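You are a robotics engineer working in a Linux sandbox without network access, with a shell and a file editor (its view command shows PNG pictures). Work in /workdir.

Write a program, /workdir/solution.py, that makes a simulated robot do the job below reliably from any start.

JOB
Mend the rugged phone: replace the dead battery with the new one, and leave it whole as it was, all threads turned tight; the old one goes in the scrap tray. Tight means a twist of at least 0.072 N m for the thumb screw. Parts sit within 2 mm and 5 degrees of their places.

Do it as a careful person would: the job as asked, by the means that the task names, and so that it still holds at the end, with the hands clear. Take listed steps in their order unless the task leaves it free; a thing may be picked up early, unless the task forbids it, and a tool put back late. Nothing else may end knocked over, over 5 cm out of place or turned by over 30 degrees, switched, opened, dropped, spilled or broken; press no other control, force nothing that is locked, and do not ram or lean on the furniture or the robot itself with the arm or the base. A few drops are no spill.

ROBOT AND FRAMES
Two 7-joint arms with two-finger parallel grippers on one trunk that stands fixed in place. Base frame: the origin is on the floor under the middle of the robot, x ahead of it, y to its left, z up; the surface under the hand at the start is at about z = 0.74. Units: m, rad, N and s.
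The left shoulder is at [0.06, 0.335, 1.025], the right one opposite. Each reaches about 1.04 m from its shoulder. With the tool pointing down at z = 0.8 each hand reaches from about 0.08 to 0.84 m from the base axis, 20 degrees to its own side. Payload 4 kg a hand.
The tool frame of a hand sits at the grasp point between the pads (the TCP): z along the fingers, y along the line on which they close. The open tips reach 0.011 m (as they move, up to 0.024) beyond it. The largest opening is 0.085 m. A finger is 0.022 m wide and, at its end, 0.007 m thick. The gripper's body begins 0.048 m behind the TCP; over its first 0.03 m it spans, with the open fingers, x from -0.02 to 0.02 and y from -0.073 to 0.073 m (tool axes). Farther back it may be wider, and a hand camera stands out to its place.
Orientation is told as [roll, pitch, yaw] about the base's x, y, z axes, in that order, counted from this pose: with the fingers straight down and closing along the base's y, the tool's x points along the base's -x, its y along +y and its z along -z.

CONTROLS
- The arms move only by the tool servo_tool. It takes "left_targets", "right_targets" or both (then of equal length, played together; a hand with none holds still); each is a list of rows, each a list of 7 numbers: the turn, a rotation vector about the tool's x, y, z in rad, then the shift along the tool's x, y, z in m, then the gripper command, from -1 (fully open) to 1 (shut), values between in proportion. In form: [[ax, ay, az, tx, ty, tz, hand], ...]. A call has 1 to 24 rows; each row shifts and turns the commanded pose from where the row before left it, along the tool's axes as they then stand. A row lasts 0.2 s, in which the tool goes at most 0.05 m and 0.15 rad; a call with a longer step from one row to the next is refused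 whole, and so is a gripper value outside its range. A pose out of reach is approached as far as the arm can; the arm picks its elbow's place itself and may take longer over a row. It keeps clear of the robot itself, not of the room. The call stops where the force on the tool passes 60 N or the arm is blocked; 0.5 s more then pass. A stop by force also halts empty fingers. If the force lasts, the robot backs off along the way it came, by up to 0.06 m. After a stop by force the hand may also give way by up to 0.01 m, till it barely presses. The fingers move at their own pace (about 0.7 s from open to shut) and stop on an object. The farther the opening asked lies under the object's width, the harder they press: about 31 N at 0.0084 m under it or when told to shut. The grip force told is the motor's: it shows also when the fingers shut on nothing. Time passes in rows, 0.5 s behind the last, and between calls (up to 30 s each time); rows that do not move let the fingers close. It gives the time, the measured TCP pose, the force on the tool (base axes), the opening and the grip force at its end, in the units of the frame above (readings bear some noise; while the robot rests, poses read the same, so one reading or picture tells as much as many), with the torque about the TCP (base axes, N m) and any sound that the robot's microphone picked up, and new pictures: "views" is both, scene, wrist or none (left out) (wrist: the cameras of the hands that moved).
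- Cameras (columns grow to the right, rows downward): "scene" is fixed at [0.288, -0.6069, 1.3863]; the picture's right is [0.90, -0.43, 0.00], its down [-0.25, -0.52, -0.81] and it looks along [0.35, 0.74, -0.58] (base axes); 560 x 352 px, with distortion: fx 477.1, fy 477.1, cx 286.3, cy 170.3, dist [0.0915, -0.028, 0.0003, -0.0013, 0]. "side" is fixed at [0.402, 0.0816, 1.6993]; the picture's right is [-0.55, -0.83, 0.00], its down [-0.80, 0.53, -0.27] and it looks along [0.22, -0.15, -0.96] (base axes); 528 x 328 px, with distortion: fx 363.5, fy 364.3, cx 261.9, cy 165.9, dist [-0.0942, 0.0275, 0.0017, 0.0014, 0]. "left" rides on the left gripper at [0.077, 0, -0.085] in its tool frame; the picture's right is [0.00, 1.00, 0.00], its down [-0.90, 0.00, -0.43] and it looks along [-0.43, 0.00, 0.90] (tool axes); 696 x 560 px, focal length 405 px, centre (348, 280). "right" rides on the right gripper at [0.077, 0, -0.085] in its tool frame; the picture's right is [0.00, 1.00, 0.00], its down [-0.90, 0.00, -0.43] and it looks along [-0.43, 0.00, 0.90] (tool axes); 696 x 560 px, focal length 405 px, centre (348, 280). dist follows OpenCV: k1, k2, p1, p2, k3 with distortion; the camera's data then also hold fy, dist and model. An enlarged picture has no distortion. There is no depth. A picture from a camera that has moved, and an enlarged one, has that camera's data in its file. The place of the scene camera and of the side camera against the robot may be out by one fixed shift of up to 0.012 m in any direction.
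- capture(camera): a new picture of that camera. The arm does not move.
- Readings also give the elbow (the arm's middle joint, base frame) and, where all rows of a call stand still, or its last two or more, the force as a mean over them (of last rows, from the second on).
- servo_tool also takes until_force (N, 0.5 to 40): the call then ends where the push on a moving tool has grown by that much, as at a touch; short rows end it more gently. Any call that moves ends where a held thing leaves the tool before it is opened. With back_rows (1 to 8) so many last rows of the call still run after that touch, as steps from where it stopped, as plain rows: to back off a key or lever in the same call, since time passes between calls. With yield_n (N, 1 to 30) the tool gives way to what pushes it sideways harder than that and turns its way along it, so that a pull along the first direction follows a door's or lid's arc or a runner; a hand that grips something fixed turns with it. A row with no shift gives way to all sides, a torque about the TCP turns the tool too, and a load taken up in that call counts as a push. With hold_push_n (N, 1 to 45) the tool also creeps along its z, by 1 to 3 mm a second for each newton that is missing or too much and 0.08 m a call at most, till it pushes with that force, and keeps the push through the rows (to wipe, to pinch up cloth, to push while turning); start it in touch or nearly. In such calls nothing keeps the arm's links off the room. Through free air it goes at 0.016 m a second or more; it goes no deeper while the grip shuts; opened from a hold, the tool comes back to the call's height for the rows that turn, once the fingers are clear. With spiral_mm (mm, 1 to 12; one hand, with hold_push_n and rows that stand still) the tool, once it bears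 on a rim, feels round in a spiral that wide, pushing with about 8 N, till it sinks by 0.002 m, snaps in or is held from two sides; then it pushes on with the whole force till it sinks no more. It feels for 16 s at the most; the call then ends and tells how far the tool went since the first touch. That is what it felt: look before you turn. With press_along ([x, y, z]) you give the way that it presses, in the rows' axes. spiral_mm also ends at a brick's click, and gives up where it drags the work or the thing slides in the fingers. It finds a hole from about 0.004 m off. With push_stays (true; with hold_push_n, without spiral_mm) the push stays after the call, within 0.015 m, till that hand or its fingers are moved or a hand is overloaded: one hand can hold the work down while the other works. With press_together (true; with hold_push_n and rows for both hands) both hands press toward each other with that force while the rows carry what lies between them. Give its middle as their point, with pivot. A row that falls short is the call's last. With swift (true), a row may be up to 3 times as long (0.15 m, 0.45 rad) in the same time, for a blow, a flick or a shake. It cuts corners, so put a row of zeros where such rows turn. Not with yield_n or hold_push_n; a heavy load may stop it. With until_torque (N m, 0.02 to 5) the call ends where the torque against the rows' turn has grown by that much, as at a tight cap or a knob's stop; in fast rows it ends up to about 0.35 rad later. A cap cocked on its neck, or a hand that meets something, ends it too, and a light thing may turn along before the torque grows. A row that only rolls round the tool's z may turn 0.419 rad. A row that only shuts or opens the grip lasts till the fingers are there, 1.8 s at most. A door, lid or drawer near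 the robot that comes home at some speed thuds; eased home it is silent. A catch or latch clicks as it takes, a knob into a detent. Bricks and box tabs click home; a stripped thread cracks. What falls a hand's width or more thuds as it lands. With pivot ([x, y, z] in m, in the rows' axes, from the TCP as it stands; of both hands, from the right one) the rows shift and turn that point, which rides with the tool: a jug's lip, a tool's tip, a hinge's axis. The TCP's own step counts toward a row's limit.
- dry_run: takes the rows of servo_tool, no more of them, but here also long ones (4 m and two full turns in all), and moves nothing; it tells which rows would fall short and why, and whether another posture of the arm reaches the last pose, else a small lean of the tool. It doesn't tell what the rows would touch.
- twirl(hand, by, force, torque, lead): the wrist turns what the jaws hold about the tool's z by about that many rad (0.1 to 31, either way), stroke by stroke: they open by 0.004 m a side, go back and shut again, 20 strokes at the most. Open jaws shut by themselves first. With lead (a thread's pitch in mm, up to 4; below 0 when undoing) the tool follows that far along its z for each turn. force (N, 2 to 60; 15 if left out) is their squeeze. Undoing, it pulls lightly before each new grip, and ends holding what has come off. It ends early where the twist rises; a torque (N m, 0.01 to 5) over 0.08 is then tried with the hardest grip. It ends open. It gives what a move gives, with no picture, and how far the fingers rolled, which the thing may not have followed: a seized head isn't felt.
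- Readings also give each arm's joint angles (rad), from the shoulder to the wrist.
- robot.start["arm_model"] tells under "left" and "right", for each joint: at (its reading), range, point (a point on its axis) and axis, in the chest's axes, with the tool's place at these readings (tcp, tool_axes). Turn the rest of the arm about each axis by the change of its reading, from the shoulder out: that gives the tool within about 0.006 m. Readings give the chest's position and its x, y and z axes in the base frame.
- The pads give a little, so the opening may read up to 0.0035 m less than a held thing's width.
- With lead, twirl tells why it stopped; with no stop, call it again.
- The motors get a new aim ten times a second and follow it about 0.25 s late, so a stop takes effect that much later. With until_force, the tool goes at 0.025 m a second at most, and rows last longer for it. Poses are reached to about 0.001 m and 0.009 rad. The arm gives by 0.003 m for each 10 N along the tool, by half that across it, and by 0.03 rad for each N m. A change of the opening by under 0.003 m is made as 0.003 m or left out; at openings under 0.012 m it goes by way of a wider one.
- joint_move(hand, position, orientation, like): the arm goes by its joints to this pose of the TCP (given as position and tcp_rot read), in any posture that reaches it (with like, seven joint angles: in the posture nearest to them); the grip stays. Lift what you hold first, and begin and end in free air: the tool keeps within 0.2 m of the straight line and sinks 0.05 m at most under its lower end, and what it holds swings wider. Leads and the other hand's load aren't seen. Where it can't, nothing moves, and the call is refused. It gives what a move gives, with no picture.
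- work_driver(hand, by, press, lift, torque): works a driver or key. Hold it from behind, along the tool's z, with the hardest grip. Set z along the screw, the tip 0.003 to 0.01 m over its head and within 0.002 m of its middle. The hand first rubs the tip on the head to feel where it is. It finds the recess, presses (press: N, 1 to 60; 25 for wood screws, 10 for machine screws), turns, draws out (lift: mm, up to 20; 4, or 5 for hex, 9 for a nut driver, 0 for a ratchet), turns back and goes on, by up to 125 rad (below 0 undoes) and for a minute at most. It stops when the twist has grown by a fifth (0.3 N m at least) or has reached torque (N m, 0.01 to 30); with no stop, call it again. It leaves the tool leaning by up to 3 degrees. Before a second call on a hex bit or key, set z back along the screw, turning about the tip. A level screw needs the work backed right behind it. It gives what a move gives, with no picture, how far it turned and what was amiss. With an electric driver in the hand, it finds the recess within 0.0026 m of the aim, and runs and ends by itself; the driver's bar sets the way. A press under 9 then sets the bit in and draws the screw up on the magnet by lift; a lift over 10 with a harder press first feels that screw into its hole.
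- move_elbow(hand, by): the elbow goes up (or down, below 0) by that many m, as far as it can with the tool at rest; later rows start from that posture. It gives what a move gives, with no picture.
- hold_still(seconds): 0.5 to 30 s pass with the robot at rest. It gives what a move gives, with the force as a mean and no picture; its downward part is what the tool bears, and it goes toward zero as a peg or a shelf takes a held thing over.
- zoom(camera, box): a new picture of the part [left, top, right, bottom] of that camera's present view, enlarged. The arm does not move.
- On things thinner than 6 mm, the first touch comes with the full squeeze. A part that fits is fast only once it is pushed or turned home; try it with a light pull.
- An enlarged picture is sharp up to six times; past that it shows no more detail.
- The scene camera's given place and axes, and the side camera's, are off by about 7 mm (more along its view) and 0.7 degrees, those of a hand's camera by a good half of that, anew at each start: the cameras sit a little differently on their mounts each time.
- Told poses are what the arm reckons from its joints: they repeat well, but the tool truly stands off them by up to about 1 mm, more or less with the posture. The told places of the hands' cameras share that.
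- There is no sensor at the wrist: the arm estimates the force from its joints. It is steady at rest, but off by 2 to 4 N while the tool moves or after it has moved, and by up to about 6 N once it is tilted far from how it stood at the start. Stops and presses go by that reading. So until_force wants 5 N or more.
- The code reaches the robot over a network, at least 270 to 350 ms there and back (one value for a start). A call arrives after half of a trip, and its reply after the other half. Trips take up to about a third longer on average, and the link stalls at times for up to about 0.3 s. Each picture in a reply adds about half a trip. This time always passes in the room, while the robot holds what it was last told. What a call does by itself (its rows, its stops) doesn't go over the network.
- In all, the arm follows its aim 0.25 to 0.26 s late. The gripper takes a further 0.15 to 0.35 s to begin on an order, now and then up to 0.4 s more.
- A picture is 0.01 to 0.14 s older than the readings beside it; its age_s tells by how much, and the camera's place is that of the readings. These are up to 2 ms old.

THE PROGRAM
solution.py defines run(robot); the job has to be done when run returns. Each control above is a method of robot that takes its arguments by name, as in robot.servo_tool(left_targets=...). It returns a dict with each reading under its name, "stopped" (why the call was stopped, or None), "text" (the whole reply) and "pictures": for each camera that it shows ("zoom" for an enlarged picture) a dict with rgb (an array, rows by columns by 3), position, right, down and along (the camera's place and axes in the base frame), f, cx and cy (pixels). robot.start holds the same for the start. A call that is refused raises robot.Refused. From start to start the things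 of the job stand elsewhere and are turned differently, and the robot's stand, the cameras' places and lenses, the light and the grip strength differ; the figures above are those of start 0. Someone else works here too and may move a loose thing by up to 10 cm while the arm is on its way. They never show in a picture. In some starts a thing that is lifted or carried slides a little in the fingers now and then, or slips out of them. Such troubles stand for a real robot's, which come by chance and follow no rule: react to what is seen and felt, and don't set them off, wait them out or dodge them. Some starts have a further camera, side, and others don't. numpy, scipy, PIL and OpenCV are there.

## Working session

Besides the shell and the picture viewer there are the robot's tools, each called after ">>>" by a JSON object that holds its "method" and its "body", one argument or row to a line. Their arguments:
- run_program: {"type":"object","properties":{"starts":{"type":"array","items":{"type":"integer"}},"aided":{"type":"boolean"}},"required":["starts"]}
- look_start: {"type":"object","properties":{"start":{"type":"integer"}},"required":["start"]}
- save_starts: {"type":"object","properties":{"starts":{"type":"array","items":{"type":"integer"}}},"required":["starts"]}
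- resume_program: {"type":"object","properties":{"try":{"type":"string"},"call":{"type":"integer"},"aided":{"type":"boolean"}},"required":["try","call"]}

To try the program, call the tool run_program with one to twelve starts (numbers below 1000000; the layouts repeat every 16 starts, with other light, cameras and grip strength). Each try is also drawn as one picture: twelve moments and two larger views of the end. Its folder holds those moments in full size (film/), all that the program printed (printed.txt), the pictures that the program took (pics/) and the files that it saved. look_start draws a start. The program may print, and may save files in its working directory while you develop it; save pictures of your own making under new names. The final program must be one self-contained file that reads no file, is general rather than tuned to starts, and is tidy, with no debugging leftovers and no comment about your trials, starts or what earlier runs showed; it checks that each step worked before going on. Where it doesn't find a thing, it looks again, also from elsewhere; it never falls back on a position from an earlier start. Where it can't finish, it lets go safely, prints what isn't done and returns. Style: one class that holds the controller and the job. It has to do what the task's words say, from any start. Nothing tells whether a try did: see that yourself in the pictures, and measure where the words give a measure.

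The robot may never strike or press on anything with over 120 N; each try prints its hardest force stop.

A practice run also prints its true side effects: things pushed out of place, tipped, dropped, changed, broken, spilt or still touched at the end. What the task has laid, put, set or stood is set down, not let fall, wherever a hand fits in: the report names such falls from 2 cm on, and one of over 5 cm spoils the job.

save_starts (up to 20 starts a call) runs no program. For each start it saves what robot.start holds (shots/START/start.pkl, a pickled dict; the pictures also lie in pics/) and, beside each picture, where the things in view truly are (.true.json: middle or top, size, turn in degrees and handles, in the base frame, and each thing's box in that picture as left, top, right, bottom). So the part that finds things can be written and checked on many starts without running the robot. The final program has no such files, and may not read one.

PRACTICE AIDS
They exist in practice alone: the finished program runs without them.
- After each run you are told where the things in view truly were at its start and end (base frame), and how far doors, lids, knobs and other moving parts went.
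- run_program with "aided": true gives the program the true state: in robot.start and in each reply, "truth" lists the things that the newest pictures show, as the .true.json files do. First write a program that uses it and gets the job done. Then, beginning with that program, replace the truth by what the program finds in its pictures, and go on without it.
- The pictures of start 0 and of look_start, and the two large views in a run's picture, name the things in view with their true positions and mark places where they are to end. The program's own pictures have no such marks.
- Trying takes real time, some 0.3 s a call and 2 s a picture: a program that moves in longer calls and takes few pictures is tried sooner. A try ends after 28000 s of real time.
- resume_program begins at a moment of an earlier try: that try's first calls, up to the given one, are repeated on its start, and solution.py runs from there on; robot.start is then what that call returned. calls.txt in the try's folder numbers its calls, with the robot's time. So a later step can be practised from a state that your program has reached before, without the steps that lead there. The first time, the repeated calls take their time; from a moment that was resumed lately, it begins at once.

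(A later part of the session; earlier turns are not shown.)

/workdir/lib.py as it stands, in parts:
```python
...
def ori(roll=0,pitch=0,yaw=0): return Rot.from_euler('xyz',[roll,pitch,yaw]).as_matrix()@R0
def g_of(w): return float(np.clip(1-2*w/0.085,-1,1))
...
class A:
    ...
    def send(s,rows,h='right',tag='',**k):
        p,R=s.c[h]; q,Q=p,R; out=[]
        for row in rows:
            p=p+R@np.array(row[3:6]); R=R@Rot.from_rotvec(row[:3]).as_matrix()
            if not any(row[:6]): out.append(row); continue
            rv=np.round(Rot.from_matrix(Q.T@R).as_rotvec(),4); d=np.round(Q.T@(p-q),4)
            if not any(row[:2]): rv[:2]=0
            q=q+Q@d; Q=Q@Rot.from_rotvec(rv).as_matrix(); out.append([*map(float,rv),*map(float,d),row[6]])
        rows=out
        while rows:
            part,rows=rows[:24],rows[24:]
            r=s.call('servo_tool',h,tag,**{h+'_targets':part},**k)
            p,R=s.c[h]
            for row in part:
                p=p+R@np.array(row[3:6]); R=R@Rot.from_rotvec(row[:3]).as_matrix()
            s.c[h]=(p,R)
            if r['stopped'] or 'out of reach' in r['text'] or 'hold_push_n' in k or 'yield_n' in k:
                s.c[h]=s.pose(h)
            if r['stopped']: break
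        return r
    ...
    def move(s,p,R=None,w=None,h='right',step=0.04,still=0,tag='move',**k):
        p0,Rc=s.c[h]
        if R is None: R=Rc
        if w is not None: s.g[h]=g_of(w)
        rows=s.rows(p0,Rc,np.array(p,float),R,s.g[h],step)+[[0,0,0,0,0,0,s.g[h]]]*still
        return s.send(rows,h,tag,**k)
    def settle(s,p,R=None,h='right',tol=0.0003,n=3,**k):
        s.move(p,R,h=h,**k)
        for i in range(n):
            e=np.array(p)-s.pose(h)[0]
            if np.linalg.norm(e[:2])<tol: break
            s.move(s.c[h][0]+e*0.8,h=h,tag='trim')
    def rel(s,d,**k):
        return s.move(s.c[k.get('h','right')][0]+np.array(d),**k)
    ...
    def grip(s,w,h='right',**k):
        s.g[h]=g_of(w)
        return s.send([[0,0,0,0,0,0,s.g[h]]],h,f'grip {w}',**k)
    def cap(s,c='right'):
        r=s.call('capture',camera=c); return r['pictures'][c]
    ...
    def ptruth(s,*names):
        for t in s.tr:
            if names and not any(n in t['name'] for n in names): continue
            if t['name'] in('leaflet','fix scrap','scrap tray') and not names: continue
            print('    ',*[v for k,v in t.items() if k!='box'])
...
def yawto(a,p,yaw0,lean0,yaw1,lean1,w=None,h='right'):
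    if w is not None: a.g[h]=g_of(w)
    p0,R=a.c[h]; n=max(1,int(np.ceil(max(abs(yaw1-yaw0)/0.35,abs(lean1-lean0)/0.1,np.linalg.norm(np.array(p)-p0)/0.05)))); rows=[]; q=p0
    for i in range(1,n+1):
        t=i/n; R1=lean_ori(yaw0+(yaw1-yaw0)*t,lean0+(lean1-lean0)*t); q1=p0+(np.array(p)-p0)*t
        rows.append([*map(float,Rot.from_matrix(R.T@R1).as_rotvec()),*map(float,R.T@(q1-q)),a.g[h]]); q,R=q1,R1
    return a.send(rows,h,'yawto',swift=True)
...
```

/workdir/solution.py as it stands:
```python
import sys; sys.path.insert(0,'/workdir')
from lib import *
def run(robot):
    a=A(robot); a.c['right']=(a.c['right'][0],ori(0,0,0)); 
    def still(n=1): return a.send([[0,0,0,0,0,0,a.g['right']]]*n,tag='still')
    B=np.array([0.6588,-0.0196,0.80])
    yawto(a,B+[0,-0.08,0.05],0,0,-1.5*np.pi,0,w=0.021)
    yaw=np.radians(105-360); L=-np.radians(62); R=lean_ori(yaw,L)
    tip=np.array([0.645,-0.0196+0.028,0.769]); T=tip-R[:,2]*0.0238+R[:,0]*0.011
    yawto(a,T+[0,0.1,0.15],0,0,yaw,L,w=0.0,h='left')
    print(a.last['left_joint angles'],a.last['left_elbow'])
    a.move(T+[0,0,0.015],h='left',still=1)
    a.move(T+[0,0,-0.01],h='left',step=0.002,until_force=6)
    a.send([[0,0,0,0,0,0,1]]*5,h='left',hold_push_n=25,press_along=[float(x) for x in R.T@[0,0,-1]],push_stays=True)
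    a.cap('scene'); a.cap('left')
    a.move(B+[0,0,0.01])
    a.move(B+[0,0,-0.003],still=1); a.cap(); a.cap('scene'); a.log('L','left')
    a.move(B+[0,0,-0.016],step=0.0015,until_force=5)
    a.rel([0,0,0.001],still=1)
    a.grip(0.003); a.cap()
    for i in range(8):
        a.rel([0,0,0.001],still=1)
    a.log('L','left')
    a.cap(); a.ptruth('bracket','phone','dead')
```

>>> {"method": "resume_program", "body": {
  "try": "runs/015_start0",
  "call": 168,
  "aided": true
}}

```text
start 0: the program ran to its end; ended at 408 s after 29 calls; force stops 0; side effects: none; picture: runs/018_start0/film.png
truly, at the start (base frame, m): new battery middle [0.683, -0.166, 0.747], turned -86.0 degrees; back cover middle [0.669, -0.02, 0.769], turned -90.0 degrees; thumb screw middle [0.61, -0.02, 0.775], turned -90.0 degrees; thumb screw middle [0.728, -0.02, 0.775], turned -90.0 degrees; fix scrap top [0.516, -0.033, 0.744], turned -90.0 degrees; scrap tray middle [0.516, -0.033, 0.755], turned -90.0 degrees; rugged phone middle [0.678, -0.02, 0.762], turned -90.0 degrees
truly, at the end (base frame, m): new battery middle [0.683, -0.166, 0.747], turned -86.0 degrees; back cover middle [0.45, -0.2, 0.745], turned -90.0 degrees; battery connector middle [0.697, -0.02, 0.765], turned -90.0 degrees; battery bracket middle [0.657, -0.02, 0.767], turned -90.0 degrees; thumb screw middle [0.698, -0.29, 0.752], turned -3.0 degrees; dead battery middle [0.661, -0.021, 0.76], turned -90.0 degrees; fix scrap top [0.516, -0.033, 0.744], turned -90.0 degrees; rugged phone middle [0.678, -0.02, 0.762], turned -90.0 degrees; scrap tray middle [0.516, -0.033, 0.755], turned -90.0 degrees; leaflet middle [0.902, -0.044, 0.873], turned -86.0 degrees
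, 0.16] w=0.0211 gf=0.1  ['right hand out of reach, approached as far as the arm can: row 1 (row 1: the arm would meet the other arm; short by 0.027 m and 0.0 rad)']
[14] L t=377.9 p=[0.608, 0.0616, 0.844] r=[0.021, 0.202, -0.895] F=[-1.2, 0.5, 0.3] T=[-0.19, -0.23, -0.1] w=0.0 gf=24.7  ['right hand out of reach, approached as far as the arm can: row 1 (row 1: the arm would meet the other arm; short by 0.027 m and 0.0 rad)']
[15] move t=384.6 p=[0.6589, -0.0864, 0.8426] r=[-0.005, 0.0, 1.569] F=[-0.4, -0.3, -0.1] T=[0.1, -0.08, 0.19] w=0.0211 gf=0.0  
[16] move t=390.2 p=[0.6589, -0.0865, 0.8426] r=[-0.005, 0.0, 1.569] F=[-0.4, -0.3, -0.3] T=[0.1, -0.1, 0.19] w=0.0211 gf=0.1  
[17] move t=393.6 p=[0.6589, -0.0865, 0.8426] r=[-0.005, 0.0, 1.569] F=[-0.4, -0.3, -0.2] T=[0.11, -0.09, 0.19] w=0.0211 gf=0.1  
[18] move t=394.9 p=[0.6587, -0.0863, 0.8436] r=[-0.005, 0.0, 1.569] F=[-0.5, 0.1, -0.4] T=[0.06, -0.07, 0.23] w=0.0211 gf=0.0  
[19] grip 0.003 t=396.5 p=[0.6586, -0.0863, 0.8436] r=[-0.005, 0.0, 1.569] F=[-0.5, 0.2, -0.6] T=[0.05, -0.07, 0.22] w=0.0024 gf=0.1  
[21] move t=398.3 p=[0.6588, -0.0863, 0.8449] r=[-0.007, 0.0, 1.569] F=[-1.8, 0.0, -0.4] T=[0.07, -0.32, 0.25] w=0.0024 gf=0.1  
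[22] move t=399.6 p=[0.6589, -0.0862, 0.8459] r=[-0.007, 0.0, 1.569] F=[-1.8, -0.2, -0.1] T=[0.04, -0.38, 0.15] w=0.0024 gf=0.0  
[23] move t=400.9 p=[0.6589, -0.086, 0.8467] r=[-0.007, 0.0, 1.569] F=[-1.1, -0.8, 0.1] T=[0.14, -0.21, 0.06] w=0.0024 gf=0.0  
[24] move t=402.1 p=[0.6586, -0.0862, 0.8477] r=[-0.007, 0.0, 1.569] F=[-1.2, -1.0, -0.9] T=[0.17, -0.32, -0.01] w=0.0024 gf=0.2  
[25] move t=403.4 p=[0.6588, -0.0862, 0.8489] r=[-0.007, 0.0, 1.569] F=[-1.1, -1.3, -0.5] T=[0.28, -0.31, -0.02] w=0.0024 gf=0.1  
[26] move t=404.6 p=[0.6587, -0.0861, 0.8501] r=[-0.007, 0.0, 1.569] F=[-0.8, -0.4, -1.1] T=[-0.01, -0.3, -0.09] w=0.0024 gf=0.0  
[27] move t=405.9 p=[0.6587, -0.0862, 0.8511] r=[-0.007, 0.0, 1.569] F=[-1.2, 0.1, -0.5] T=[-0.07, -0.17, 0.04] w=0.0024 gf=0.0  
[28] move t=407.2 p=[0.6589, -0.0861, 0.8521] r=[-0.007, 0.0, 1.569] F=[-1.5, -1.0, -0.6] T=[0.15, -0.27, 0.11] w=0.0024 gf=0.2  
[28] L t=407.2 p=[0.608, 0.0615, 0.844] r=[0.021, 0.202, -0.895] F=[-1.2, 0.3, 0.2] T=[-0.15, -0.24, -0.08] w=0.0 gf=25.0  
     battery bracket [0.657, -0.02, 0.767] [0.054, 0.012, 0.005] -90.0 0 [0.764, 0.77]
     dead battery [0.661, -0.021, 0.76] [0.045, 0.054, 0.007] -90.0 0 [0.757, 0.764]
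     rugged phone [0.678, -0.02, 0.762] [0.078, 0.166, 0.02] -90.0 0 [0.752, 0.771]
```

```bash
cd /workdir && head -16 runs/018_start0/printed.txt | cut -c1-420
```

```text
[1] yawto t=357.0 p=[0.6585, -0.099, 0.8496] r=[-0.005, -0.002, 1.564] F=[-1.8, 0.8, -1.1] T=[-0.05, -0.46, 0.01] w=0.0211 gf=0.1  
[2] yawto t=359.8 p=[0.5421, 0.1585, 1.0182] r=[0.002, 0.225, -0.927] F=[-0.3, 0.8, -0.3] T=[-0.23, -0.13, -0.07] w=0.0 gf=24.7  ['left hand out of reach, approached as far as the arm can: row 3 (row 3: joint 6, 7 at its end (1 is at the shoulder); short by 0.004 m and 0.105 rad)']
[-0.052, 1.061, -1.555, 1.004, 1.107, 2.047, 3.058] [0.423, 0.3599, 1.236]
[3] move t=361.7 p=[0.5894, 0.0917, 0.9111] r=[0.004, 0.22, -0.926] F=[-0.8, 1.0, -0.3] T=[-0.27, -0.09, 0.04] w=0.0 gf=25.2  ['left hand out of reach, approached as far as the arm can: row 4 (row 4: joint 6, 7 at its end (1 is at the shoulder); short by 0.02 m and 0.0 rad)']
[4] move t=365.6 p=[0.5961, 0.0793, 0.8874] r=[0.016, 0.216, -0.923] F=[0.0, 1.4, -0.1] T=[-0.22, -0.15, 0.01] w=0.0 gf=25.3  ['left hand out of reach, approached as far as the arm can: row 15 (row 15: joint 6, 7 at its end (1 is at the shoulder); short by 0.003 m and 0.0 rad)']
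[5] move t=368.7 p=[0.6002, 0.0716, 0.8701] r=[0.016, 0.216, -0.914] F=[0.1, 1.5, 2.3] T=[-0.35, -0.15, 0.04] w=0.0 gf=25.3  ['left hand out of reach, approached as far as the arm can: row 11 (row 11: joint 6, 7 at its end (1 is at the shoulder); short by 0.003 m and 0.0 rad)']
[6] move t=371.4 p=[0.6036, 0.0647, 0.8565] r=[0.019, 0.21, -0.914] F=[-1.2, 1.5, 1.1] T=[-0.27, -0.26, -0.02] w=0.0 gf=24.6  ['left hand out of reach, approached as far as the arm can: row 9 (row 9: joint 6, 7 at its end (1 is at the shoulder); short by 0.003 m and 0.0 rad)']
[7] move t=373.6 p=[0.6069, 0.0617, 0.8461] r=[0.021, 0.202, -0.906] F=[-0.8, 1.4, 2.2] T=[-0.3, -0.14, -0.05] w=0.0 gf=24.9  
[8] servo_tool t=374.7 p=[0.6079, 0.0615, 0.8438] r=[0.021, 0.204, -0.895] F=[-0.8, 1.4, 1.7] T=[-0.31, -0.22, -0.09] w=0.0 gf=25.0  ['left hand out of reach, approached as far as the arm can: row 1 (row 1: joint 7 at its end (1 is at the shoulder); short by 0.0 m and 0.0 rad)']
[11] move t=376.7 p=[0.6586, -0.0872, 0.8436] r=[-0.005, 0.002, 1.569] F=[-0.2, -0.8, -0.3] T=[0.15, -0.14, 0.17] w=0.0211 gf=0.2  ['right hand out of reach, approached as far as the arm can: row 1 (row 1: the arm would meet the other arm; short by 0.016 m and 0.0 rad)']
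[12] move t=377.9 p=[0.6586, -0.0872, 0.8437] r=[-0.005, 0.0, 1.569] F=[-0.3, -0.8, -0.3] T=[0.15, -0.15, 0.16] w=0.0211 gf=0.1  ['right hand out of reach, approached as far as the arm can: row 1 (row 1: the arm would meet the other arm; short by 0.027 m and 0.0 rad)']
[14] L t=377.9 p=[0.608, 0.0616, 0.844] r=[0.021, 0.202, -0.895] F=[-1.2, 0.5, 0.3] T=[-0.19, -0.23, -0.1] w=0.0 gf=24.7  ['right hand out of reach, approached as far as the arm can: row 1 (row 1: the arm would meet the other arm; short by 0.027 m and 0.0 rad)']
[15] move t=384.6 p=[0.6589, -0.0864, 0.8426] r=[-0.005, 0.0, 1.569] F=[-0.4, -0.3, -0.1] T=[0.1, -0.08, 0.19] w=0.0211 gf=0.0  
[16] move t=390.2 p=[0.6589, -0.0865, 0.8426] r=[-0.005, 0.0, 1.569] F=[-0.4, -0.3, -0.3] T=[0.1, -0.1, 0.19] w=0.0211 gf=0.1  
[17] move t=393.6 p=[0.6589, -0.0865, 0.8426] r=[-0.005, 0.0, 1.569] F=[-0.4, -0.3, -0.2] T=[0.11, -0.09, 0.19] w=0.0211 gf=0.1  
[18] move t=394.9 p=[0.6587, -0.0863, 0.8436] r=[-0.005, 0.0, 1.569] F=[-0.5, 0.1, -0.4] T=[0.06, -0.07, 0.23] w=0.0211 gf=0.0  
```

View /workdir/runs/018_start0/film.png

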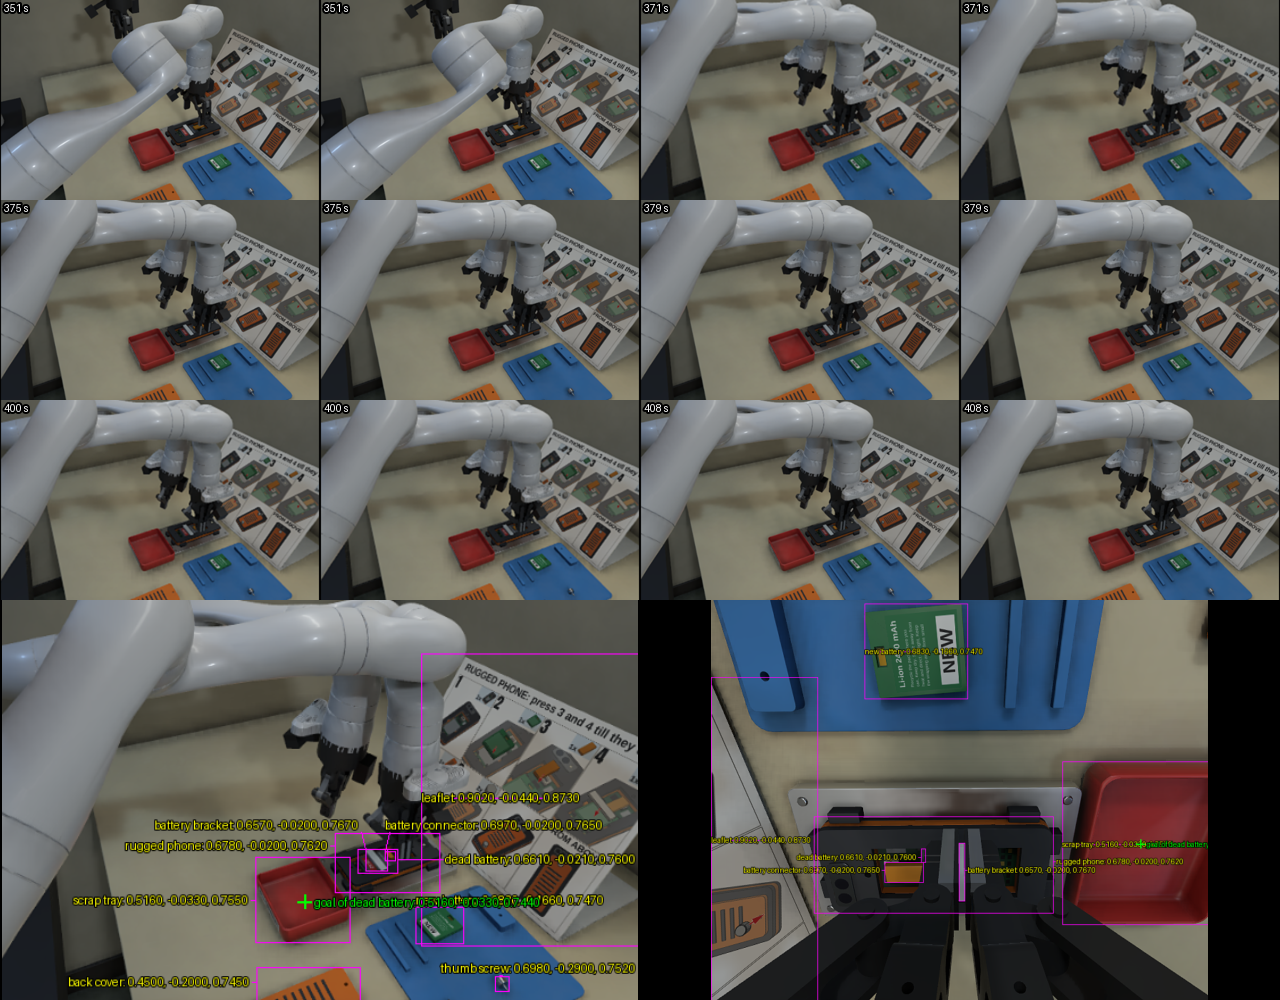

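```bash
cd /workdir && sed -i "s/yaw=np.radians(105-360)/yaw=np.radians(105)/" solution.py && sed -i "s/            if r\['stopped'\]: break/            if r['stopped'] or 'out of reach' in r['text']: break/" lib.py && sed -i 's/yawto(a,B+\[0,-0.08,0.05\]/yawto(a,B+[0,-0.12,0.05]/' solution.py && grep -n "break" lib.py
```

```text
45:            if r['stopped'] or 'out of reach' in r['text']: break
66:            if np.linalg.norm(e[:2])<tol: break
```

>>> {"method": "resume_program", "body": {
  "try": "runs/015_start0",
  "call": 168,
  "aided": true
}}

```text
start 0: the program ran to its end; ended at 390 s after 24 calls; force stops 0; side effects: fix phone is still touched; fix bracket is still touched; picture: runs/019_start0/film.png
truly, at the start (base frame, m): new battery middle [0.683, -0.166, 0.747], turned -86.0 degrees; back cover middle [0.669, -0.02, 0.769], turned -90.0 degrees; thumb screw middle [0.61, -0.02, 0.775], turned -90.0 degrees; thumb screw middle [0.728, -0.02, 0.775], turned -90.0 degrees; fix scrap top [0.516, -0.033, 0.744], turned -90.0 degrees; scrap tray middle [0.516, -0.033, 0.755], turned -90.0 degrees; rugged phone middle [0.678, -0.02, 0.762], turned -90.0 degrees
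truly, at the end (base frame, m): new battery middle [0.683, -0.166, 0.747], turned -86.0 degrees; back cover middle [0.45, -0.2, 0.745], turned -90.0 degrees; battery connector middle [0.698, -0.02, 0.765], turned -90.0 degrees; battery bracket middle [0.659, -0.021, 0.775], turned -90.0 degrees; thumb screw middle [0.619, -0.286, 0.752], turned 0.0 degrees; thumb screw middle [0.698, -0.29, 0.752], turned -3.0 degrees; dead battery middle [0.661, -0.021, 0.76], turned -90.0 degrees; fix scrap top [0.516, -0.033, 0.744], turned -90.0 degrees; rugged phone middle [0.679, -0.02, 0.762], turned -90.0 degrees; scrap tray middle [0.516, -0.033, 0.755], turned -90.0 degrees; leaflet middle [0.902, -0.044, 0.873], turned -86.0 degrees
e force on the tool changed by as much as  
[5] servo_tool t=367.5 p=[0.6411, 0.0241, 0.7904] r=[-0.016, 1.105, 1.812] F=[-5.4, 4.4, 24.2] T=[0.34, -0.32, -0.08] w=0.0 gf=20.9  
[8] move t=370.3 p=[0.6581, -0.0192, 0.8096] r=[-0.003, 0.0, 1.569] F=[-1.1, 0.4, -0.2] T=[-0.14, -0.23, 0.08] w=0.0211 gf=0.1  
[9] move t=371.6 p=[0.6582, -0.0193, 0.7973] r=[-0.003, -0.004, 1.569] F=[-0.9, -2.0, -1.1] T=[0.3, -0.31, 0.02] w=0.0211 gf=0.2  
[11] L t=371.6 p=[0.6418, 0.0241, 0.7904] r=[-0.019, 1.11, 1.81] F=[-1.6, -0.2, 27.2] T=[0.22, -0.4, -0.16] w=0.0 gf=21.4  
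[12] move t=375.6 p=[0.6582, -0.0195, 0.7881] r=[-0.003, -0.004, 1.569] F=[-2.3, -0.5, 0.1] T=[0.25, -0.55, 0.04] w=0.0211 gf=0.1 stopped in row 9 (right hand): the force on the tool changed by as much as  
[13] move t=376.9 p=[0.6584, -0.0195, 0.7884] r=[-0.005, -0.004, 1.569] F=[-1.2, -0.5, 0.1] T=[0.04, -0.41, 0.09] w=0.0211 gf=0.0  
[14] grip 0.003 t=378.5 p=[0.6575, -0.0199, 0.7884] r=[-0.002, -0.004, 1.571] F=[-3.8, -1.2, 1.1] T=[-0.18, -0.3, 0.08] w=0.012 gf=26.4  
[16] move t=380.2 p=[0.6575, -0.0199, 0.7884] r=[-0.002, -0.002, 1.571] F=[-3.9, -1.4, -0.4] T=[0.04, -0.24, 0.08] w=0.012 gf=26.3  
[17] move t=381.5 p=[0.6575, -0.0199, 0.7884] r=[-0.002, -0.002, 1.571] F=[-3.5, -1.2, -2.7] T=[0.05, -0.26, 0.09] w=0.012 gf=26.1  
[18] move t=382.8 p=[0.658, -0.0193, 0.7929] r=[-0.003, -0.004, 1.572] F=[-4.0, -0.6, -0.3] T=[-0.28, -0.18, 0.11] w=0.012 gf=26.3  ['heard: pop']
[19] move t=384.0 p=[0.658, -0.0193, 0.7929] r=[-0.003, -0.004, 1.572] F=[-3.7, -0.2, -2.2] T=[-0.31, -0.17, 0.18] w=0.012 gf=26.2  
[20] move t=385.2 p=[0.6581, -0.0193, 0.7938] r=[-0.003, -0.004, 1.571] F=[-2.9, 0.7, -2.1] T=[-0.36, -0.13, 0.25] w=0.012 gf=26.0  
[21] move t=386.5 p=[0.6581, -0.0194, 0.7941] r=[-0.003, -0.004, 1.571] F=[-3.2, 1.0, -1.5] T=[-0.31, -0.25, 0.24] w=0.012 gf=26.3  
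[22] move t=387.8 p=[0.6587, -0.0198, 0.7957] r=[-0.005, -0.004, 1.569] F=[-0.4, 0.1, -1.4] T=[-0.07, -0.19, -0.09] w=0.012 gf=26.8  
[23] move t=389.1 p=[0.6584, -0.0202, 0.7966] r=[-0.005, -0.002, 1.569] F=[-0.2, -0.9, -1.2] T=[0.02, -0.2, -0.01] w=0.012 gf=26.1  
[23] L t=389.1 p=[0.6424, 0.024, 0.7903] r=[-0.023, 1.108, 1.808] F=[-3.1, 3.2, 25.6] T=[0.34, -0.2, -0.02] w=0.0 gf=21.1  
     battery bracket [0.659, -0.021, 0.775] [0.054, 0.012, 0.005] -90.0 0 [0.772, 0.778]
     dead battery [0.661, -0.021, 0.76] [0.045, 0.054, 0.007] -90.0 0 [0.757, 0.764]
     rugged phone [0.679, -0.02, 0.762] [0.078, 0.166, 0.02] -90.0 0 [0.752, 0.771]
```

```bash
cd /workdir && head -6 runs/019_start0/printed.txt | cut -c1-300; tail -2 runs/019_start0/calls.txt; cat > solution.py <<'E'
import sys; sys.path.insert(0,'/workdir')
from lib import *
def run(robot):
    a=A(robot,g=g_of(0.003)); a.c['right']=(a.c['right'][0],ori(0,0,-1.5*np.pi)); 
    def still(n=1): return a.send([[0,0,0,0,0,0,a.g['right']]]*n,tag='still')
    a.rel([0,0,0.015],still=1); a.cap()
    a.move([0.61,-0.245,0.80],still=1); a.cap()
    a.rel([0,0,-0.022]); a.rel([0,0,-0.02],step=0.0015,until_force=5)
    a.grip(0.022); a.rel([0,0,0.05],still=1); a.cap(); a.ptruth('bracket')
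    C=np.array([0.6995,-0.0195,0.80])
    yawto(a,C+[0,-0.1,0.03],-1.5*np.pi,0,-np.pi,0,w=0.023)
    a.move(C+[0,0,0.02],still=1); a.cap()
    a.settle(C+[0,0,-0.003],still=1); a.cap(); a.cap('scene')
    a.move(C+[0,0,-0.016],step=0.0015,until_force=5)
    a.rel([0,0,0.001],still=1)
    a.grip(0.006); a.cap()
    for i in range(8):
        a.rel([0,0,0.001],still=1)
    a.cap(); a.ptruth('conn','phone','dead')
    a.rel([0,0,0.02],still=1); a.cap()
    a.move([0.68,-0.245,0.80],still=1); a.cap()
    a.rel([0,0,-0.02]); a.rel([0,0,-0.02],step=0.0015,until_force=5); a.cap()
    a.grip(0.025); a.rel([0,0,0.05],still=1); a.cap(); a.ptruth('conn')
E
```

```text
[1] yawto t=357.3 p=[0.6584, -0.1398, 0.85] r=[-0.005, -0.004, 1.567] F=[-1.7, 0.3, 0.1] T=[0.0, -0.45, 0.11] w=0.0211 gf=0.1  
[2] yawto t=360.5 p=[0.6412, 0.1233, 0.9399] r=[0.0, 1.08, 1.831] F=[-1.0, -0.8, 3.2] T=[0.61, -0.22, 0.04] w=0.0 gf=24.7  
[-0.557, 0.97, -0.792, 1.583, -0.73, 0.679, 1.979] [0.349, 0.5179, 1.266]
[3] move t=362.5 p=[0.641, 0.0238, 0.8045] r=[-0.002, 1.08, 1.831] F=[-0.1, 0.1, 2.9] T=[0.63, -0.22, -0.11] w=0.0 gf=25.0  
[4] move t=365.6 p=[0.6407, 0.0242, 0.7908] r=[-0.005, 1.084, 1.826] F=[-1.1, -0.2, 3.9] T=[0.68, -0.35, 0.01] w=0.0 gf=24.7 stopped in row 11 (left hand): the force on the tool changed by as much as  
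[5] servo_tool t=367.5 p=[0.6411, 0.0241, 0.7904] r=[-0.016, 1.105, 1.812] F=[-5.4, 4.4, 24.2] T=[0.34, -0.32, -0.08] w=0.0 gf=20.9  
191 389.1 s servo_tool
192 389.5 s capture
```

>>> {"method": "resume_program", "body": {
  "try": "runs/019_start0",
  "call": 192,
  "aided": true
}}

```text
start 0: the program ran to its end; ended at 442 s after 41 calls; force stops 0; side effects: fix phone is still touched; picture: runs/020_start0/film.png
truly, at the start (base frame, m): new battery middle [0.683, -0.166, 0.747], turned -86.0 degrees; back cover middle [0.669, -0.02, 0.769], turned -90.0 degrees; thumb screw middle [0.61, -0.02, 0.775], turned -90.0 degrees; thumb screw middle [0.728, -0.02, 0.775], turned -90.0 degrees; fix scrap top [0.516, -0.033, 0.744], turned -90.0 degrees; scrap tray middle [0.516, -0.033, 0.755], turned -90.0 degrees; rugged phone middle [0.678, -0.02, 0.762], turned -90.0 degrees
truly, at the end (base frame, m): new battery middle [0.683, -0.166, 0.747], turned -86.0 degrees; back cover middle [0.45, -0.2, 0.745], turned -90.0 degrees; battery connector middle [0.678, -0.245, 0.748], turned -90.0 degrees; battery bracket middle [0.611, -0.245, 0.747], turned -90.0 degrees; thumb screw middle [0.698, -0.29, 0.752], turned -3.0 degrees; dead battery middle [0.661, -0.021, 0.76], turned -89.0 degrees; fix scrap top [0.516, -0.033, 0.744], turned -90.0 degrees; rugged phone middle [0.679, -0.02, 0.762], turned -90.0 degrees; scrap tray middle [0.516, -0.033, 0.755], turned -90.0 degrees; leaflet middle [0.902, -0.044, 0.873], turned -86.0 degrees
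77] r=[-0.007, 0.0, -3.14] F=[-2.0, -3.0, 4.8] T=[0.52, -0.3, 0.04] w=0.0221 gf=0.1  
[21] grip 0.006 t=417.4 p=[0.7007, -0.0203, 0.7876] r=[0.004, -0.002, 3.142] F=[-0.5, -2.8, 3.1] T=[0.14, -0.19, 0.12] w=0.0149 gf=24.7  ['heard: pop']
[23] move t=419.2 p=[0.7007, -0.02, 0.7877] r=[0.004, 0.0, 3.142] F=[0.0, -2.7, 1.0] T=[0.03, -0.24, 0.1] w=0.0149 gf=24.8  
[24] move t=420.4 p=[0.7004, -0.0201, 0.7877] r=[0.004, 0.0, -3.141] F=[0.9, -1.9, 7.7] T=[0.22, -0.17, 0.07] w=0.0149 gf=25.1  
[25] move t=421.7 p=[0.7002, -0.02, 0.7877] r=[0.005, -0.004, -3.142] F=[0.3, -3.1, 0.8] T=[0.16, -0.22, 0.03] w=0.0149 gf=25.0  
[26] move t=422.9 p=[0.7002, -0.02, 0.7878] r=[0.005, -0.004, -3.142] F=[0.2, -3.9, 0.6] T=[0.17, -0.23, 0.02] w=0.0149 gf=25.2  
[27] move t=424.2 p=[0.7006, -0.0199, 0.7896] r=[0.003, -0.004, -3.14] F=[-0.6, -3.3, 0.5] T=[-0.1, -0.32, 0.26] w=0.0149 gf=25.2  
[28] move t=425.4 p=[0.7004, -0.0201, 0.7897] r=[0.002, -0.004, -3.14] F=[0.3, -1.9, -1.1] T=[-0.07, -0.39, 0.25] w=0.0149 gf=24.9  
[29] move t=426.9 p=[0.6999, -0.0191, 0.7916] r=[0.002, -0.004, -3.14] F=[-0.4, 0.0, 1.4] T=[0.07, -0.09, 0.16] w=0.0149 gf=24.6  
[30] move t=428.4 p=[0.7001, -0.0193, 0.7924] r=[0.002, -0.004, -3.14] F=[-1.3, 0.6, 0.1] T=[0.11, -0.25, 0.18] w=0.0149 gf=24.8  
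     battery connector [0.697, -0.02, 0.77] [0.015, 0.036, 0.008] -90.0 0 [0.766, 0.775]
     dead battery [0.661, -0.021, 0.76] [0.045, 0.054, 0.007] -89.0 0 [0.757, 0.764]
     rugged phone [0.679, -0.02, 0.762] [0.078, 0.166, 0.02] -90.0 0 [0.752, 0.771]
[32] move t=430.1 p=[0.7002, -0.0191, 0.8126] r=[0.002, -0.004, -3.14] F=[-1.9, -0.4, 1.3] T=[0.12, -0.34, 0.08] w=0.0149 gf=24.7  
[34] move t=433.1 p=[0.6802, -0.2449, 0.7996] r=[0.002, -0.004, -3.14] F=[-0.9, -0.1, 0.0] T=[0.14, -0.22, 0.1] w=0.0149 gf=25.3  
[36] move t=434.8 p=[0.6805, -0.245, 0.7797] r=[0.002, -0.004, -3.14] F=[-1.3, -1.5, 0.2] T=[0.18, -0.31, 0.03] w=0.0149 gf=24.6  
[37] move t=437.8 p=[0.6802, -0.2447, 0.7705] r=[0.002, -0.004, -3.14] F=[-1.4, -0.9, -0.5] T=[0.27, -0.34, 0.19] w=0.0149 gf=24.4 stopped in row 10 (right hand): the force on the tool changed by as much as 
[39] grip 0.025 t=439.7 p=[0.6801, -0.2446, 0.7697] r=[0.002, -0.004, -3.14] F=[-1.5, -0.4, -0.8] T=[0.15, -0.29, 0.05] w=0.0252 gf=0.1  
[40] move t=441.2 p=[0.6804, -0.2448, 0.8201] r=[0.002, -0.004, -3.14] F=[-1.7, 0.5, -1.0] T=[-0.18, -0.29, 0.06] w=0.0252 gf=0.0  
     battery connector [0.678, -0.245, 0.748] [0.015, 0.036, 0.008] -90.0 0 [0.744, 0.752]
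```

```bash
cd /workdir && head -22 runs/020_start0/printed.txt | cut -c1-330; ls runs/020_start0/pics/*.png | tail -16; tail -1 runs/020_start0/calls.txt
```

```text
[1] move t=390.9 p=[0.6596, -0.0202, 0.8117] r=[-0.011, -0.002, 1.568] F=[1.5, -2.3, -2.3] T=[0.15, -0.55, -0.07] w=0.012 gf=26.1  
[3] move t=393.9 p=[0.6093, -0.2448, 0.7993] r=[-0.006, -0.003, 1.569] F=[-0.6, 0.3, -0.1] T=[0.09, -0.24, 0.06] w=0.012 gf=26.2  
[5] move t=395.5 p=[0.6105, -0.2447, 0.7771] r=[-0.006, -0.003, 1.569] F=[-0.7, -1.0, -0.8] T=[0.07, -0.29, 0.11] w=0.012 gf=26.3  
[6] move t=398.3 p=[0.6094, -0.2447, 0.7687] r=[-0.006, -0.003, 1.569] F=[-1.8, -1.2, 0.9] T=[0.09, -0.27, 0.01] w=0.012 gf=25.9 stopped in row 10 (right hand): the force on the tool changed by as much as 
[7] grip 0.022 t=399.8 p=[0.6098, -0.2443, 0.7681] r=[-0.006, -0.003, 1.569] F=[-0.6, 0.5, 0.1] T=[-0.05, -0.36, 0.2] w=0.0221 gf=0.1  
[8] move t=401.4 p=[0.6099, -0.2446, 0.8185] r=[-0.007, -0.003, 1.569] F=[-0.6, -1.2, -0.8] T=[0.14, -0.19, 0.02] w=0.0221 gf=0.1  
     battery bracket [0.611, -0.245, 0.747] [0.054, 0.012, 0.005] -90.0 0 [0.744, 0.749]
[10] yawto t=403.8 p=[0.7009, -0.1211, 0.8293] r=[0.003, -0.006, -3.138] F=[-0.5, -1.2, -1.3] T=[0.13, -0.23, 0.1] w=0.0221 gf=0.1  
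[11] move t=405.6 p=[0.6994, -0.0194, 0.8192] r=[-0.002, -0.002, -3.142] F=[-0.7, -0.5, -0.1] T=[0.02, -0.12, 0.03] w=0.0221 gf=0.0  
[13] move t=407.7 p=[0.7003, -0.0194, 0.7969] r=[-0.004, -0.002, -3.142] F=[-2.8, 0.4, 0.4] T=[-0.06, -0.47, 0.07] w=0.0221 gf=0.1  
[14] trim t=408.8 p=[0.6998, -0.0194, 0.7967] r=[-0.002, -0.002, -3.142] F=[-3.3, -0.6, 0.7] T=[0.08, -0.68, 0.16] w=0.0221 gf=0.1  
[15] trim t=409.8 p=[0.7, -0.0193, 0.7968] r=[-0.004, -0.002, -3.142] F=[-2.0, -0.6, 0.5] T=[0.16, -0.52, 0.04] w=0.0221 gf=0.1  
[16] trim t=410.9 p=[0.6988, -0.0194, 0.797] r=[-0.004, -0.002, -3.142] F=[-2.9, -0.5, 1.7] T=[0.04, -0.48, 0.04] w=0.0221 gf=0.1  
[19] move t=414.7 p=[0.7004, -0.0191, 0.7877] r=[-0.006, 0.0, -3.14] F=[-2.1, -3.2, 4.4] T=[0.42, -0.24, 0.05] w=0.0221 gf=0.1  
[20] move t=415.9 p=[0.7005, -0.0193, 0.7877] r=[-0.007, 0.0, -3.14] F=[-2.0, -3.0, 4.8] T=[0.52, -0.3, 0.04] w=0.0221 gf=0.1  
[21] grip 0.006 t=417.4 p=[0.7007, -0.0203, 0.7876] r=[0.004, -0.002, 3.142] F=[-0.5, -2.8, 3.1] T=[0.14, -0.19, 0.12] w=0.0149 gf=24.7  ['heard: pop']
[23] move t=419.2 p=[0.7007, -0.02, 0.7877] r=[0.004, 0.0, 3.142] F=[0.0, -2.7, 1.0] T=[0.03, -0.24, 0.1] w=0.0149 gf=24.8  
[24] move t=420.4 p=[0.7004, -0.0201, 0.7877] r=[0.004, 0.0, -3.141] F=[0.9, -1.9, 7.7] T=[0.22, -0.17, 0.07] w=0.0149 gf=25.1  
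[25] move t=421.7 p=[0.7002, -0.02, 0.7877] r=[0.005, -0.004, -3.142] F=[0.3, -3.1, 0.8] T=[0.16, -0.22, 0.03] w=0.0149 gf=25.0  
[26] move t=422.9 p=[0.7002, -0.02, 0.7878] r=[0.005, -0.004, -3.142] F=[0.2, -3.9, 0.6] T=[0.17, -0.23, 0.02] w=0.0149 gf=25.2  
[27] move t=424.2 p=[0.7006, -0.0199, 0.7896] r=[0.003, -0.004, -3.14] F=[-0.6, -3.3, 0.5] T=[-0.1, -0.32, 0.26] w=0.0149 gf=25.2  
[28] move t=425.4 p=[0.7004, -0.0201, 0.7897] r=[0.002, -0.004, -3.14] F=[0.3, -1.9, -1.1] T=[-0.07, -0.39, 0.25] w=0.0149 gf=24.9  
runs/020_start0/pics/237_right.png
runs/020_start0/pics/240_right.png
runs/020_start0/pics/242_right.png
runs/020_start0/pics/247_right.png
runs/020_start0/pics/250_right.png
runs/020_start0/pics/255_right.png
runs/020_start0/pics/256_scene.png
runs/020_start0/pics/260_right.png
runs/020_start0/pics/269_right.png
runs/020_start0/pics/271_right.png
runs/020_start0/pics/273_right.png
runs/020_start0/pics/277_right.png
runs/020_start0/pics/280_right.png
233 441.6 s capture
```

View /workdir/runs/020_start0/film.png

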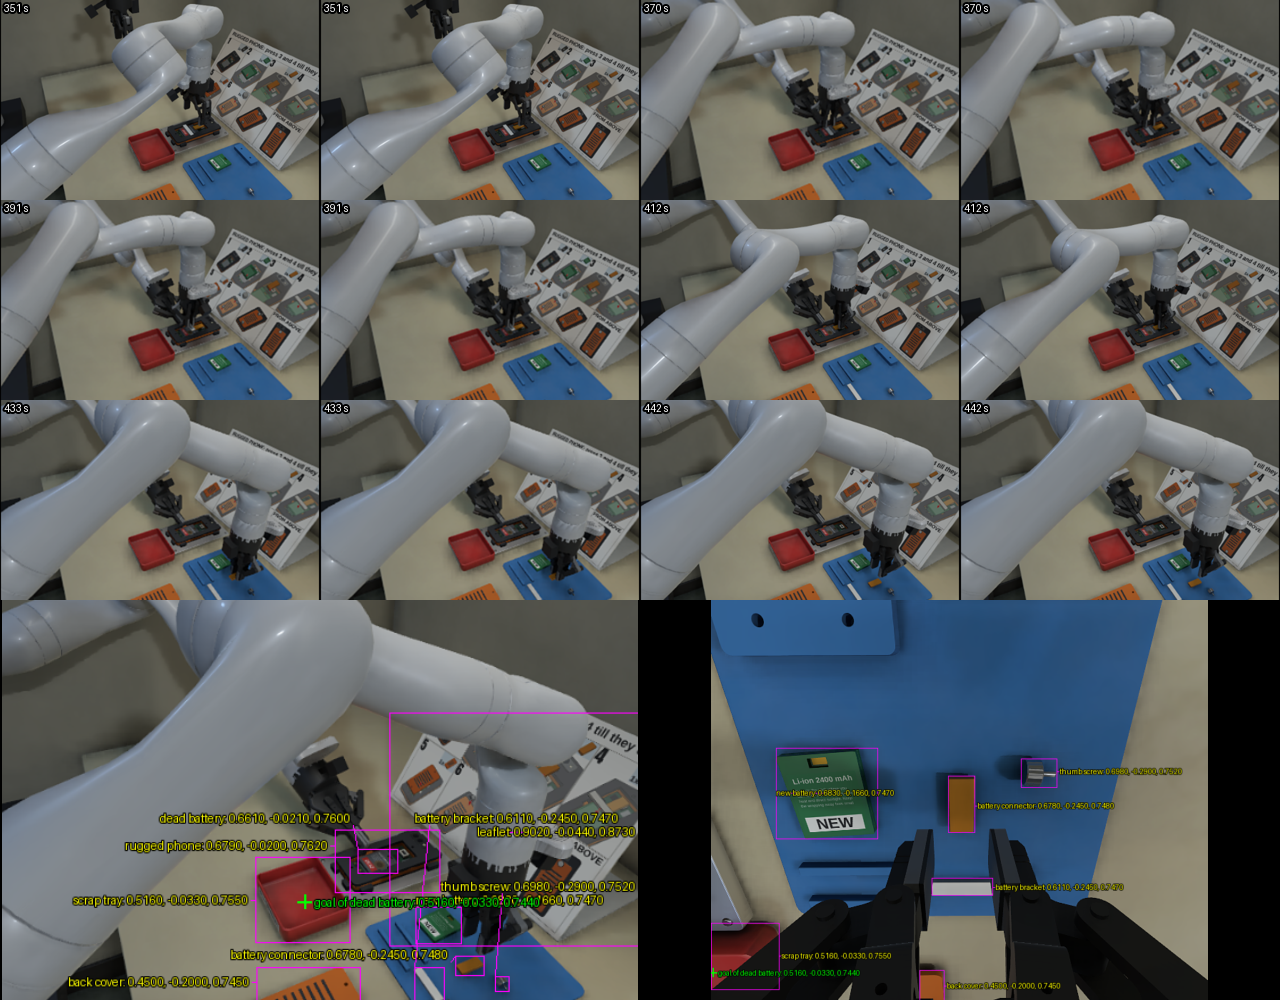

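```bash
cd /workdir && cat > solution.py <<'E'
import sys; sys.path.insert(0,'/workdir')
from lib import *
def run(robot):
    a=A(robot); a.c['right']=(a.c['right'][0],ori(0,0,-np.pi)); 
    def still(n=1): return a.send([[0,0,0,0,0,0,a.g['right']]]*n,tag='still')
    a.rel([0,0,0.02],h='left',step=0.01); a.rel([-0.1,0.25,0.12],h='left')
    D=np.array([0.6628,-0.0200,0.80])
    yawto(a,D+[0.0,0,0.03],-np.pi,0,-np.pi,0,w=0.085); still(); a.cap()
    yawto(a,D+[0,0,0.02],-np.pi,0,-np.pi/2,0,w=0.085); still(); a.cap()
    a.settle(D+[0,0,-0.008],w=0.063,still=1); a.cap()
    a.move(D+[0,0,-0.03],step=0.0015,until_force=5)
    a.rel([0,0,0.0028],still=1); a.cap()
    a.grip(0.044); a.cap()
    for i in range(3):
        a.rel([0,0,0.003],still=1)
    a.rel([0,0,0.025],still=1); a.cap(); a.ptruth('dead','phone')
    a.move([0.516,-0.033,0.815],still=1); a.cap()
    a.rel([0,0,-0.04]); a.rel([0,0,-0.02],step=0.0015,until_force=5)
    a.grip(0.065); a.rel([0,0,0.06],still=1); a.cap(); a.ptruth('dead')
    a.move(D+[0,0,0.025],w=0.085,still=1); a.cap()
    yawto(a,D+[0.01,0,0.025],-np.pi/2,0,0,0); still(); a.cap()
    yawto(a,D+[0.0,0,0.025],0,0,-np.pi,0); still(); a.cap()
    yawto(a,[0.684,-0.166,0.81],-np.pi,0,-np.pi/2,0); still(); a.cap(); a.ptruth('new')
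E
```

```text
(no output)
```

>>> {"method": "resume_program", "body": {
  "try": "runs/020_start0",
  "call": 233,
  "aided": true
}}

```text
start 0: the program ran to its end; ended at 494 s after 39 calls; force stops 0; side effects: none; picture: runs/021_start0/film.png
truly, at the start (base frame, m): new battery middle [0.683, -0.166, 0.747], turned -86.0 degrees; back cover middle [0.669, -0.02, 0.769], turned -90.0 degrees; thumb screw middle [0.61, -0.02, 0.775], turned -90.0 degrees; thumb screw middle [0.728, -0.02, 0.775], turned -90.0 degrees; fix scrap top [0.516, -0.033, 0.744], turned -90.0 degrees; scrap tray middle [0.516, -0.033, 0.755], turned -90.0 degrees; rugged phone middle [0.678, -0.02, 0.762], turned -90.0 degrees
truly, at the end (base frame, m): new battery middle [0.683, -0.166, 0.747], turned -86.0 degrees; back cover middle [0.45, -0.2, 0.745], turned -90.0 degrees; battery connector middle [0.678, -0.245, 0.748], turned -90.0 degrees; battery bracket middle [0.611, -0.245, 0.747], turned -90.0 degrees; thumb screw middle [0.619, -0.286, 0.752], turned 0.0 degrees; thumb screw middle [0.698, -0.29, 0.752], turned -3.0 degrees; dead battery middle [0.516, -0.033, 0.747], turned -90.0 degrees; fix scrap top [0.516, -0.033, 0.744], turned -90.0 degrees; rugged phone middle [0.679, -0.02, 0.762], turned -90.0 degrees; scrap tray middle [0.516, -0.033, 0.755], turned -90.0 degrees; leaflet middle [0.902, -0.044, 0.873], turned -86.0 degrees
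N', 'stops so far: 1']
[24] move t=472.1 p=[0.5155, -0.0327, 0.7751] r=[-0.002, 0.001, -1.569] F=[-0.9, -0.9, -1.2] T=[0.25, -0.19, 0.06] w=0.054 gf=29.0  ['the left upper arm leant on something, up to 9 N', 'stops so far: 1']
[25] move t=475.0 p=[0.516, -0.0329, 0.7655] r=[-0.003, 0.001, -1.571] F=[-0.9, 0.2, -0.4] T=[0.03, -0.24, 0.07] w=0.054 gf=29.2 stopped in row 10 (right hand): the force on the tool changed by as much as ['the left upper arm leant on something, up to 8 N', 'stops so far: 1']
[26] grip 0.065 t=476.4 p=[0.5159, -0.0331, 0.7656] r=[-0.003, 0.001, -1.571] F=[-0.8, 0.1, -0.8] T=[0.0, -0.26, 0.07] w=0.0655 gf=0.1  ['the left upper arm leant on something, up to 8 N', 'stops so far: 1']
[27] move t=477.8 p=[0.5163, -0.0328, 0.8258] r=[-0.002, 0.003, -1.571] F=[-1.2, -1.6, -0.3] T=[0.1, -0.31, -0.14] w=0.0655 gf=0.0  ['the left upper arm leant on something, up to 9 N', 'stops so far: 1']
     dead battery [0.516, -0.033, 0.747] [0.045, 0.054, 0.007] -90.0 0 [0.744, 0.751]
[29] move t=480.2 p=[0.6624, -0.019, 0.8249] r=[-0.005, 0.0, -1.567] F=[-1.4, -0.2, -1.0] T=[0.01, -0.25, 0.11] w=0.0852 gf=0.1  ['the left upper arm leant on something, up to 9 N', 'stops so far: 1']
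[31] yawto t=483.2 p=[0.6719, -0.0192, 0.8244] r=[-0.002, -0.002, 0.007] F=[-1.9, 0.5, 0.2] T=[-0.1, -0.53, 0.18] w=0.0852 gf=0.1  ['the left upper arm leant on something, up to 6 N', 'stops so far: 1']
[32] still t=484.3 p=[0.672, -0.0199, 0.8246] r=[0.0, 0.0, 0.004] F=[-1.6, 0.8, 0.0] T=[-0.17, -0.42, 0.14] w=0.0852 gf=0.0  ['the left upper arm leant on something, up to 5 N', 'stops so far: 1']
[34] yawto t=488.2 p=[0.6625, -0.0194, 0.8247] r=[-0.003, 0.0, 3.138] F=[-1.3, 0.0, -1.0] T=[0.09, -0.26, 0.04] w=0.0852 gf=0.1  ['the left upper arm leant on something, up to 5 N', 'stops so far: 1']
[35] still t=489.2 p=[0.6629, -0.0194, 0.8247] r=[-0.002, 0.0, -3.14] F=[-1.2, -0.4, 0.2] T=[0.14, -0.28, 0.11] w=0.0852 gf=0.0  ['the left upper arm leant on something, up to 5 N', 'stops so far: 1']
[37] yawto t=492.3 p=[0.6838, -0.1658, 0.8101] r=[-0.002, -0.003, -1.565] F=[-1.2, 0.2, -2.3] T=[0.17, -0.21, 0.14] w=0.0852 gf=0.1  ['the left upper arm leant on something, up to 9 N', 'stops so far: 1']
[38] still t=493.4 p=[0.6839, -0.1655, 0.8104] r=[-0.002, -0.003, -1.567] F=[-1.1, 0.1, -2.2] T=[0.14, -0.22, 0.08] w=0.0852 gf=0.1  ['the left upper arm leant on something, up to 5 N', 'stops so far: 1']
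     new battery [0.683, -0.166, 0.747] [0.045, 0.054, 0.007] -86.0 0 [0.744, 0.751]
```

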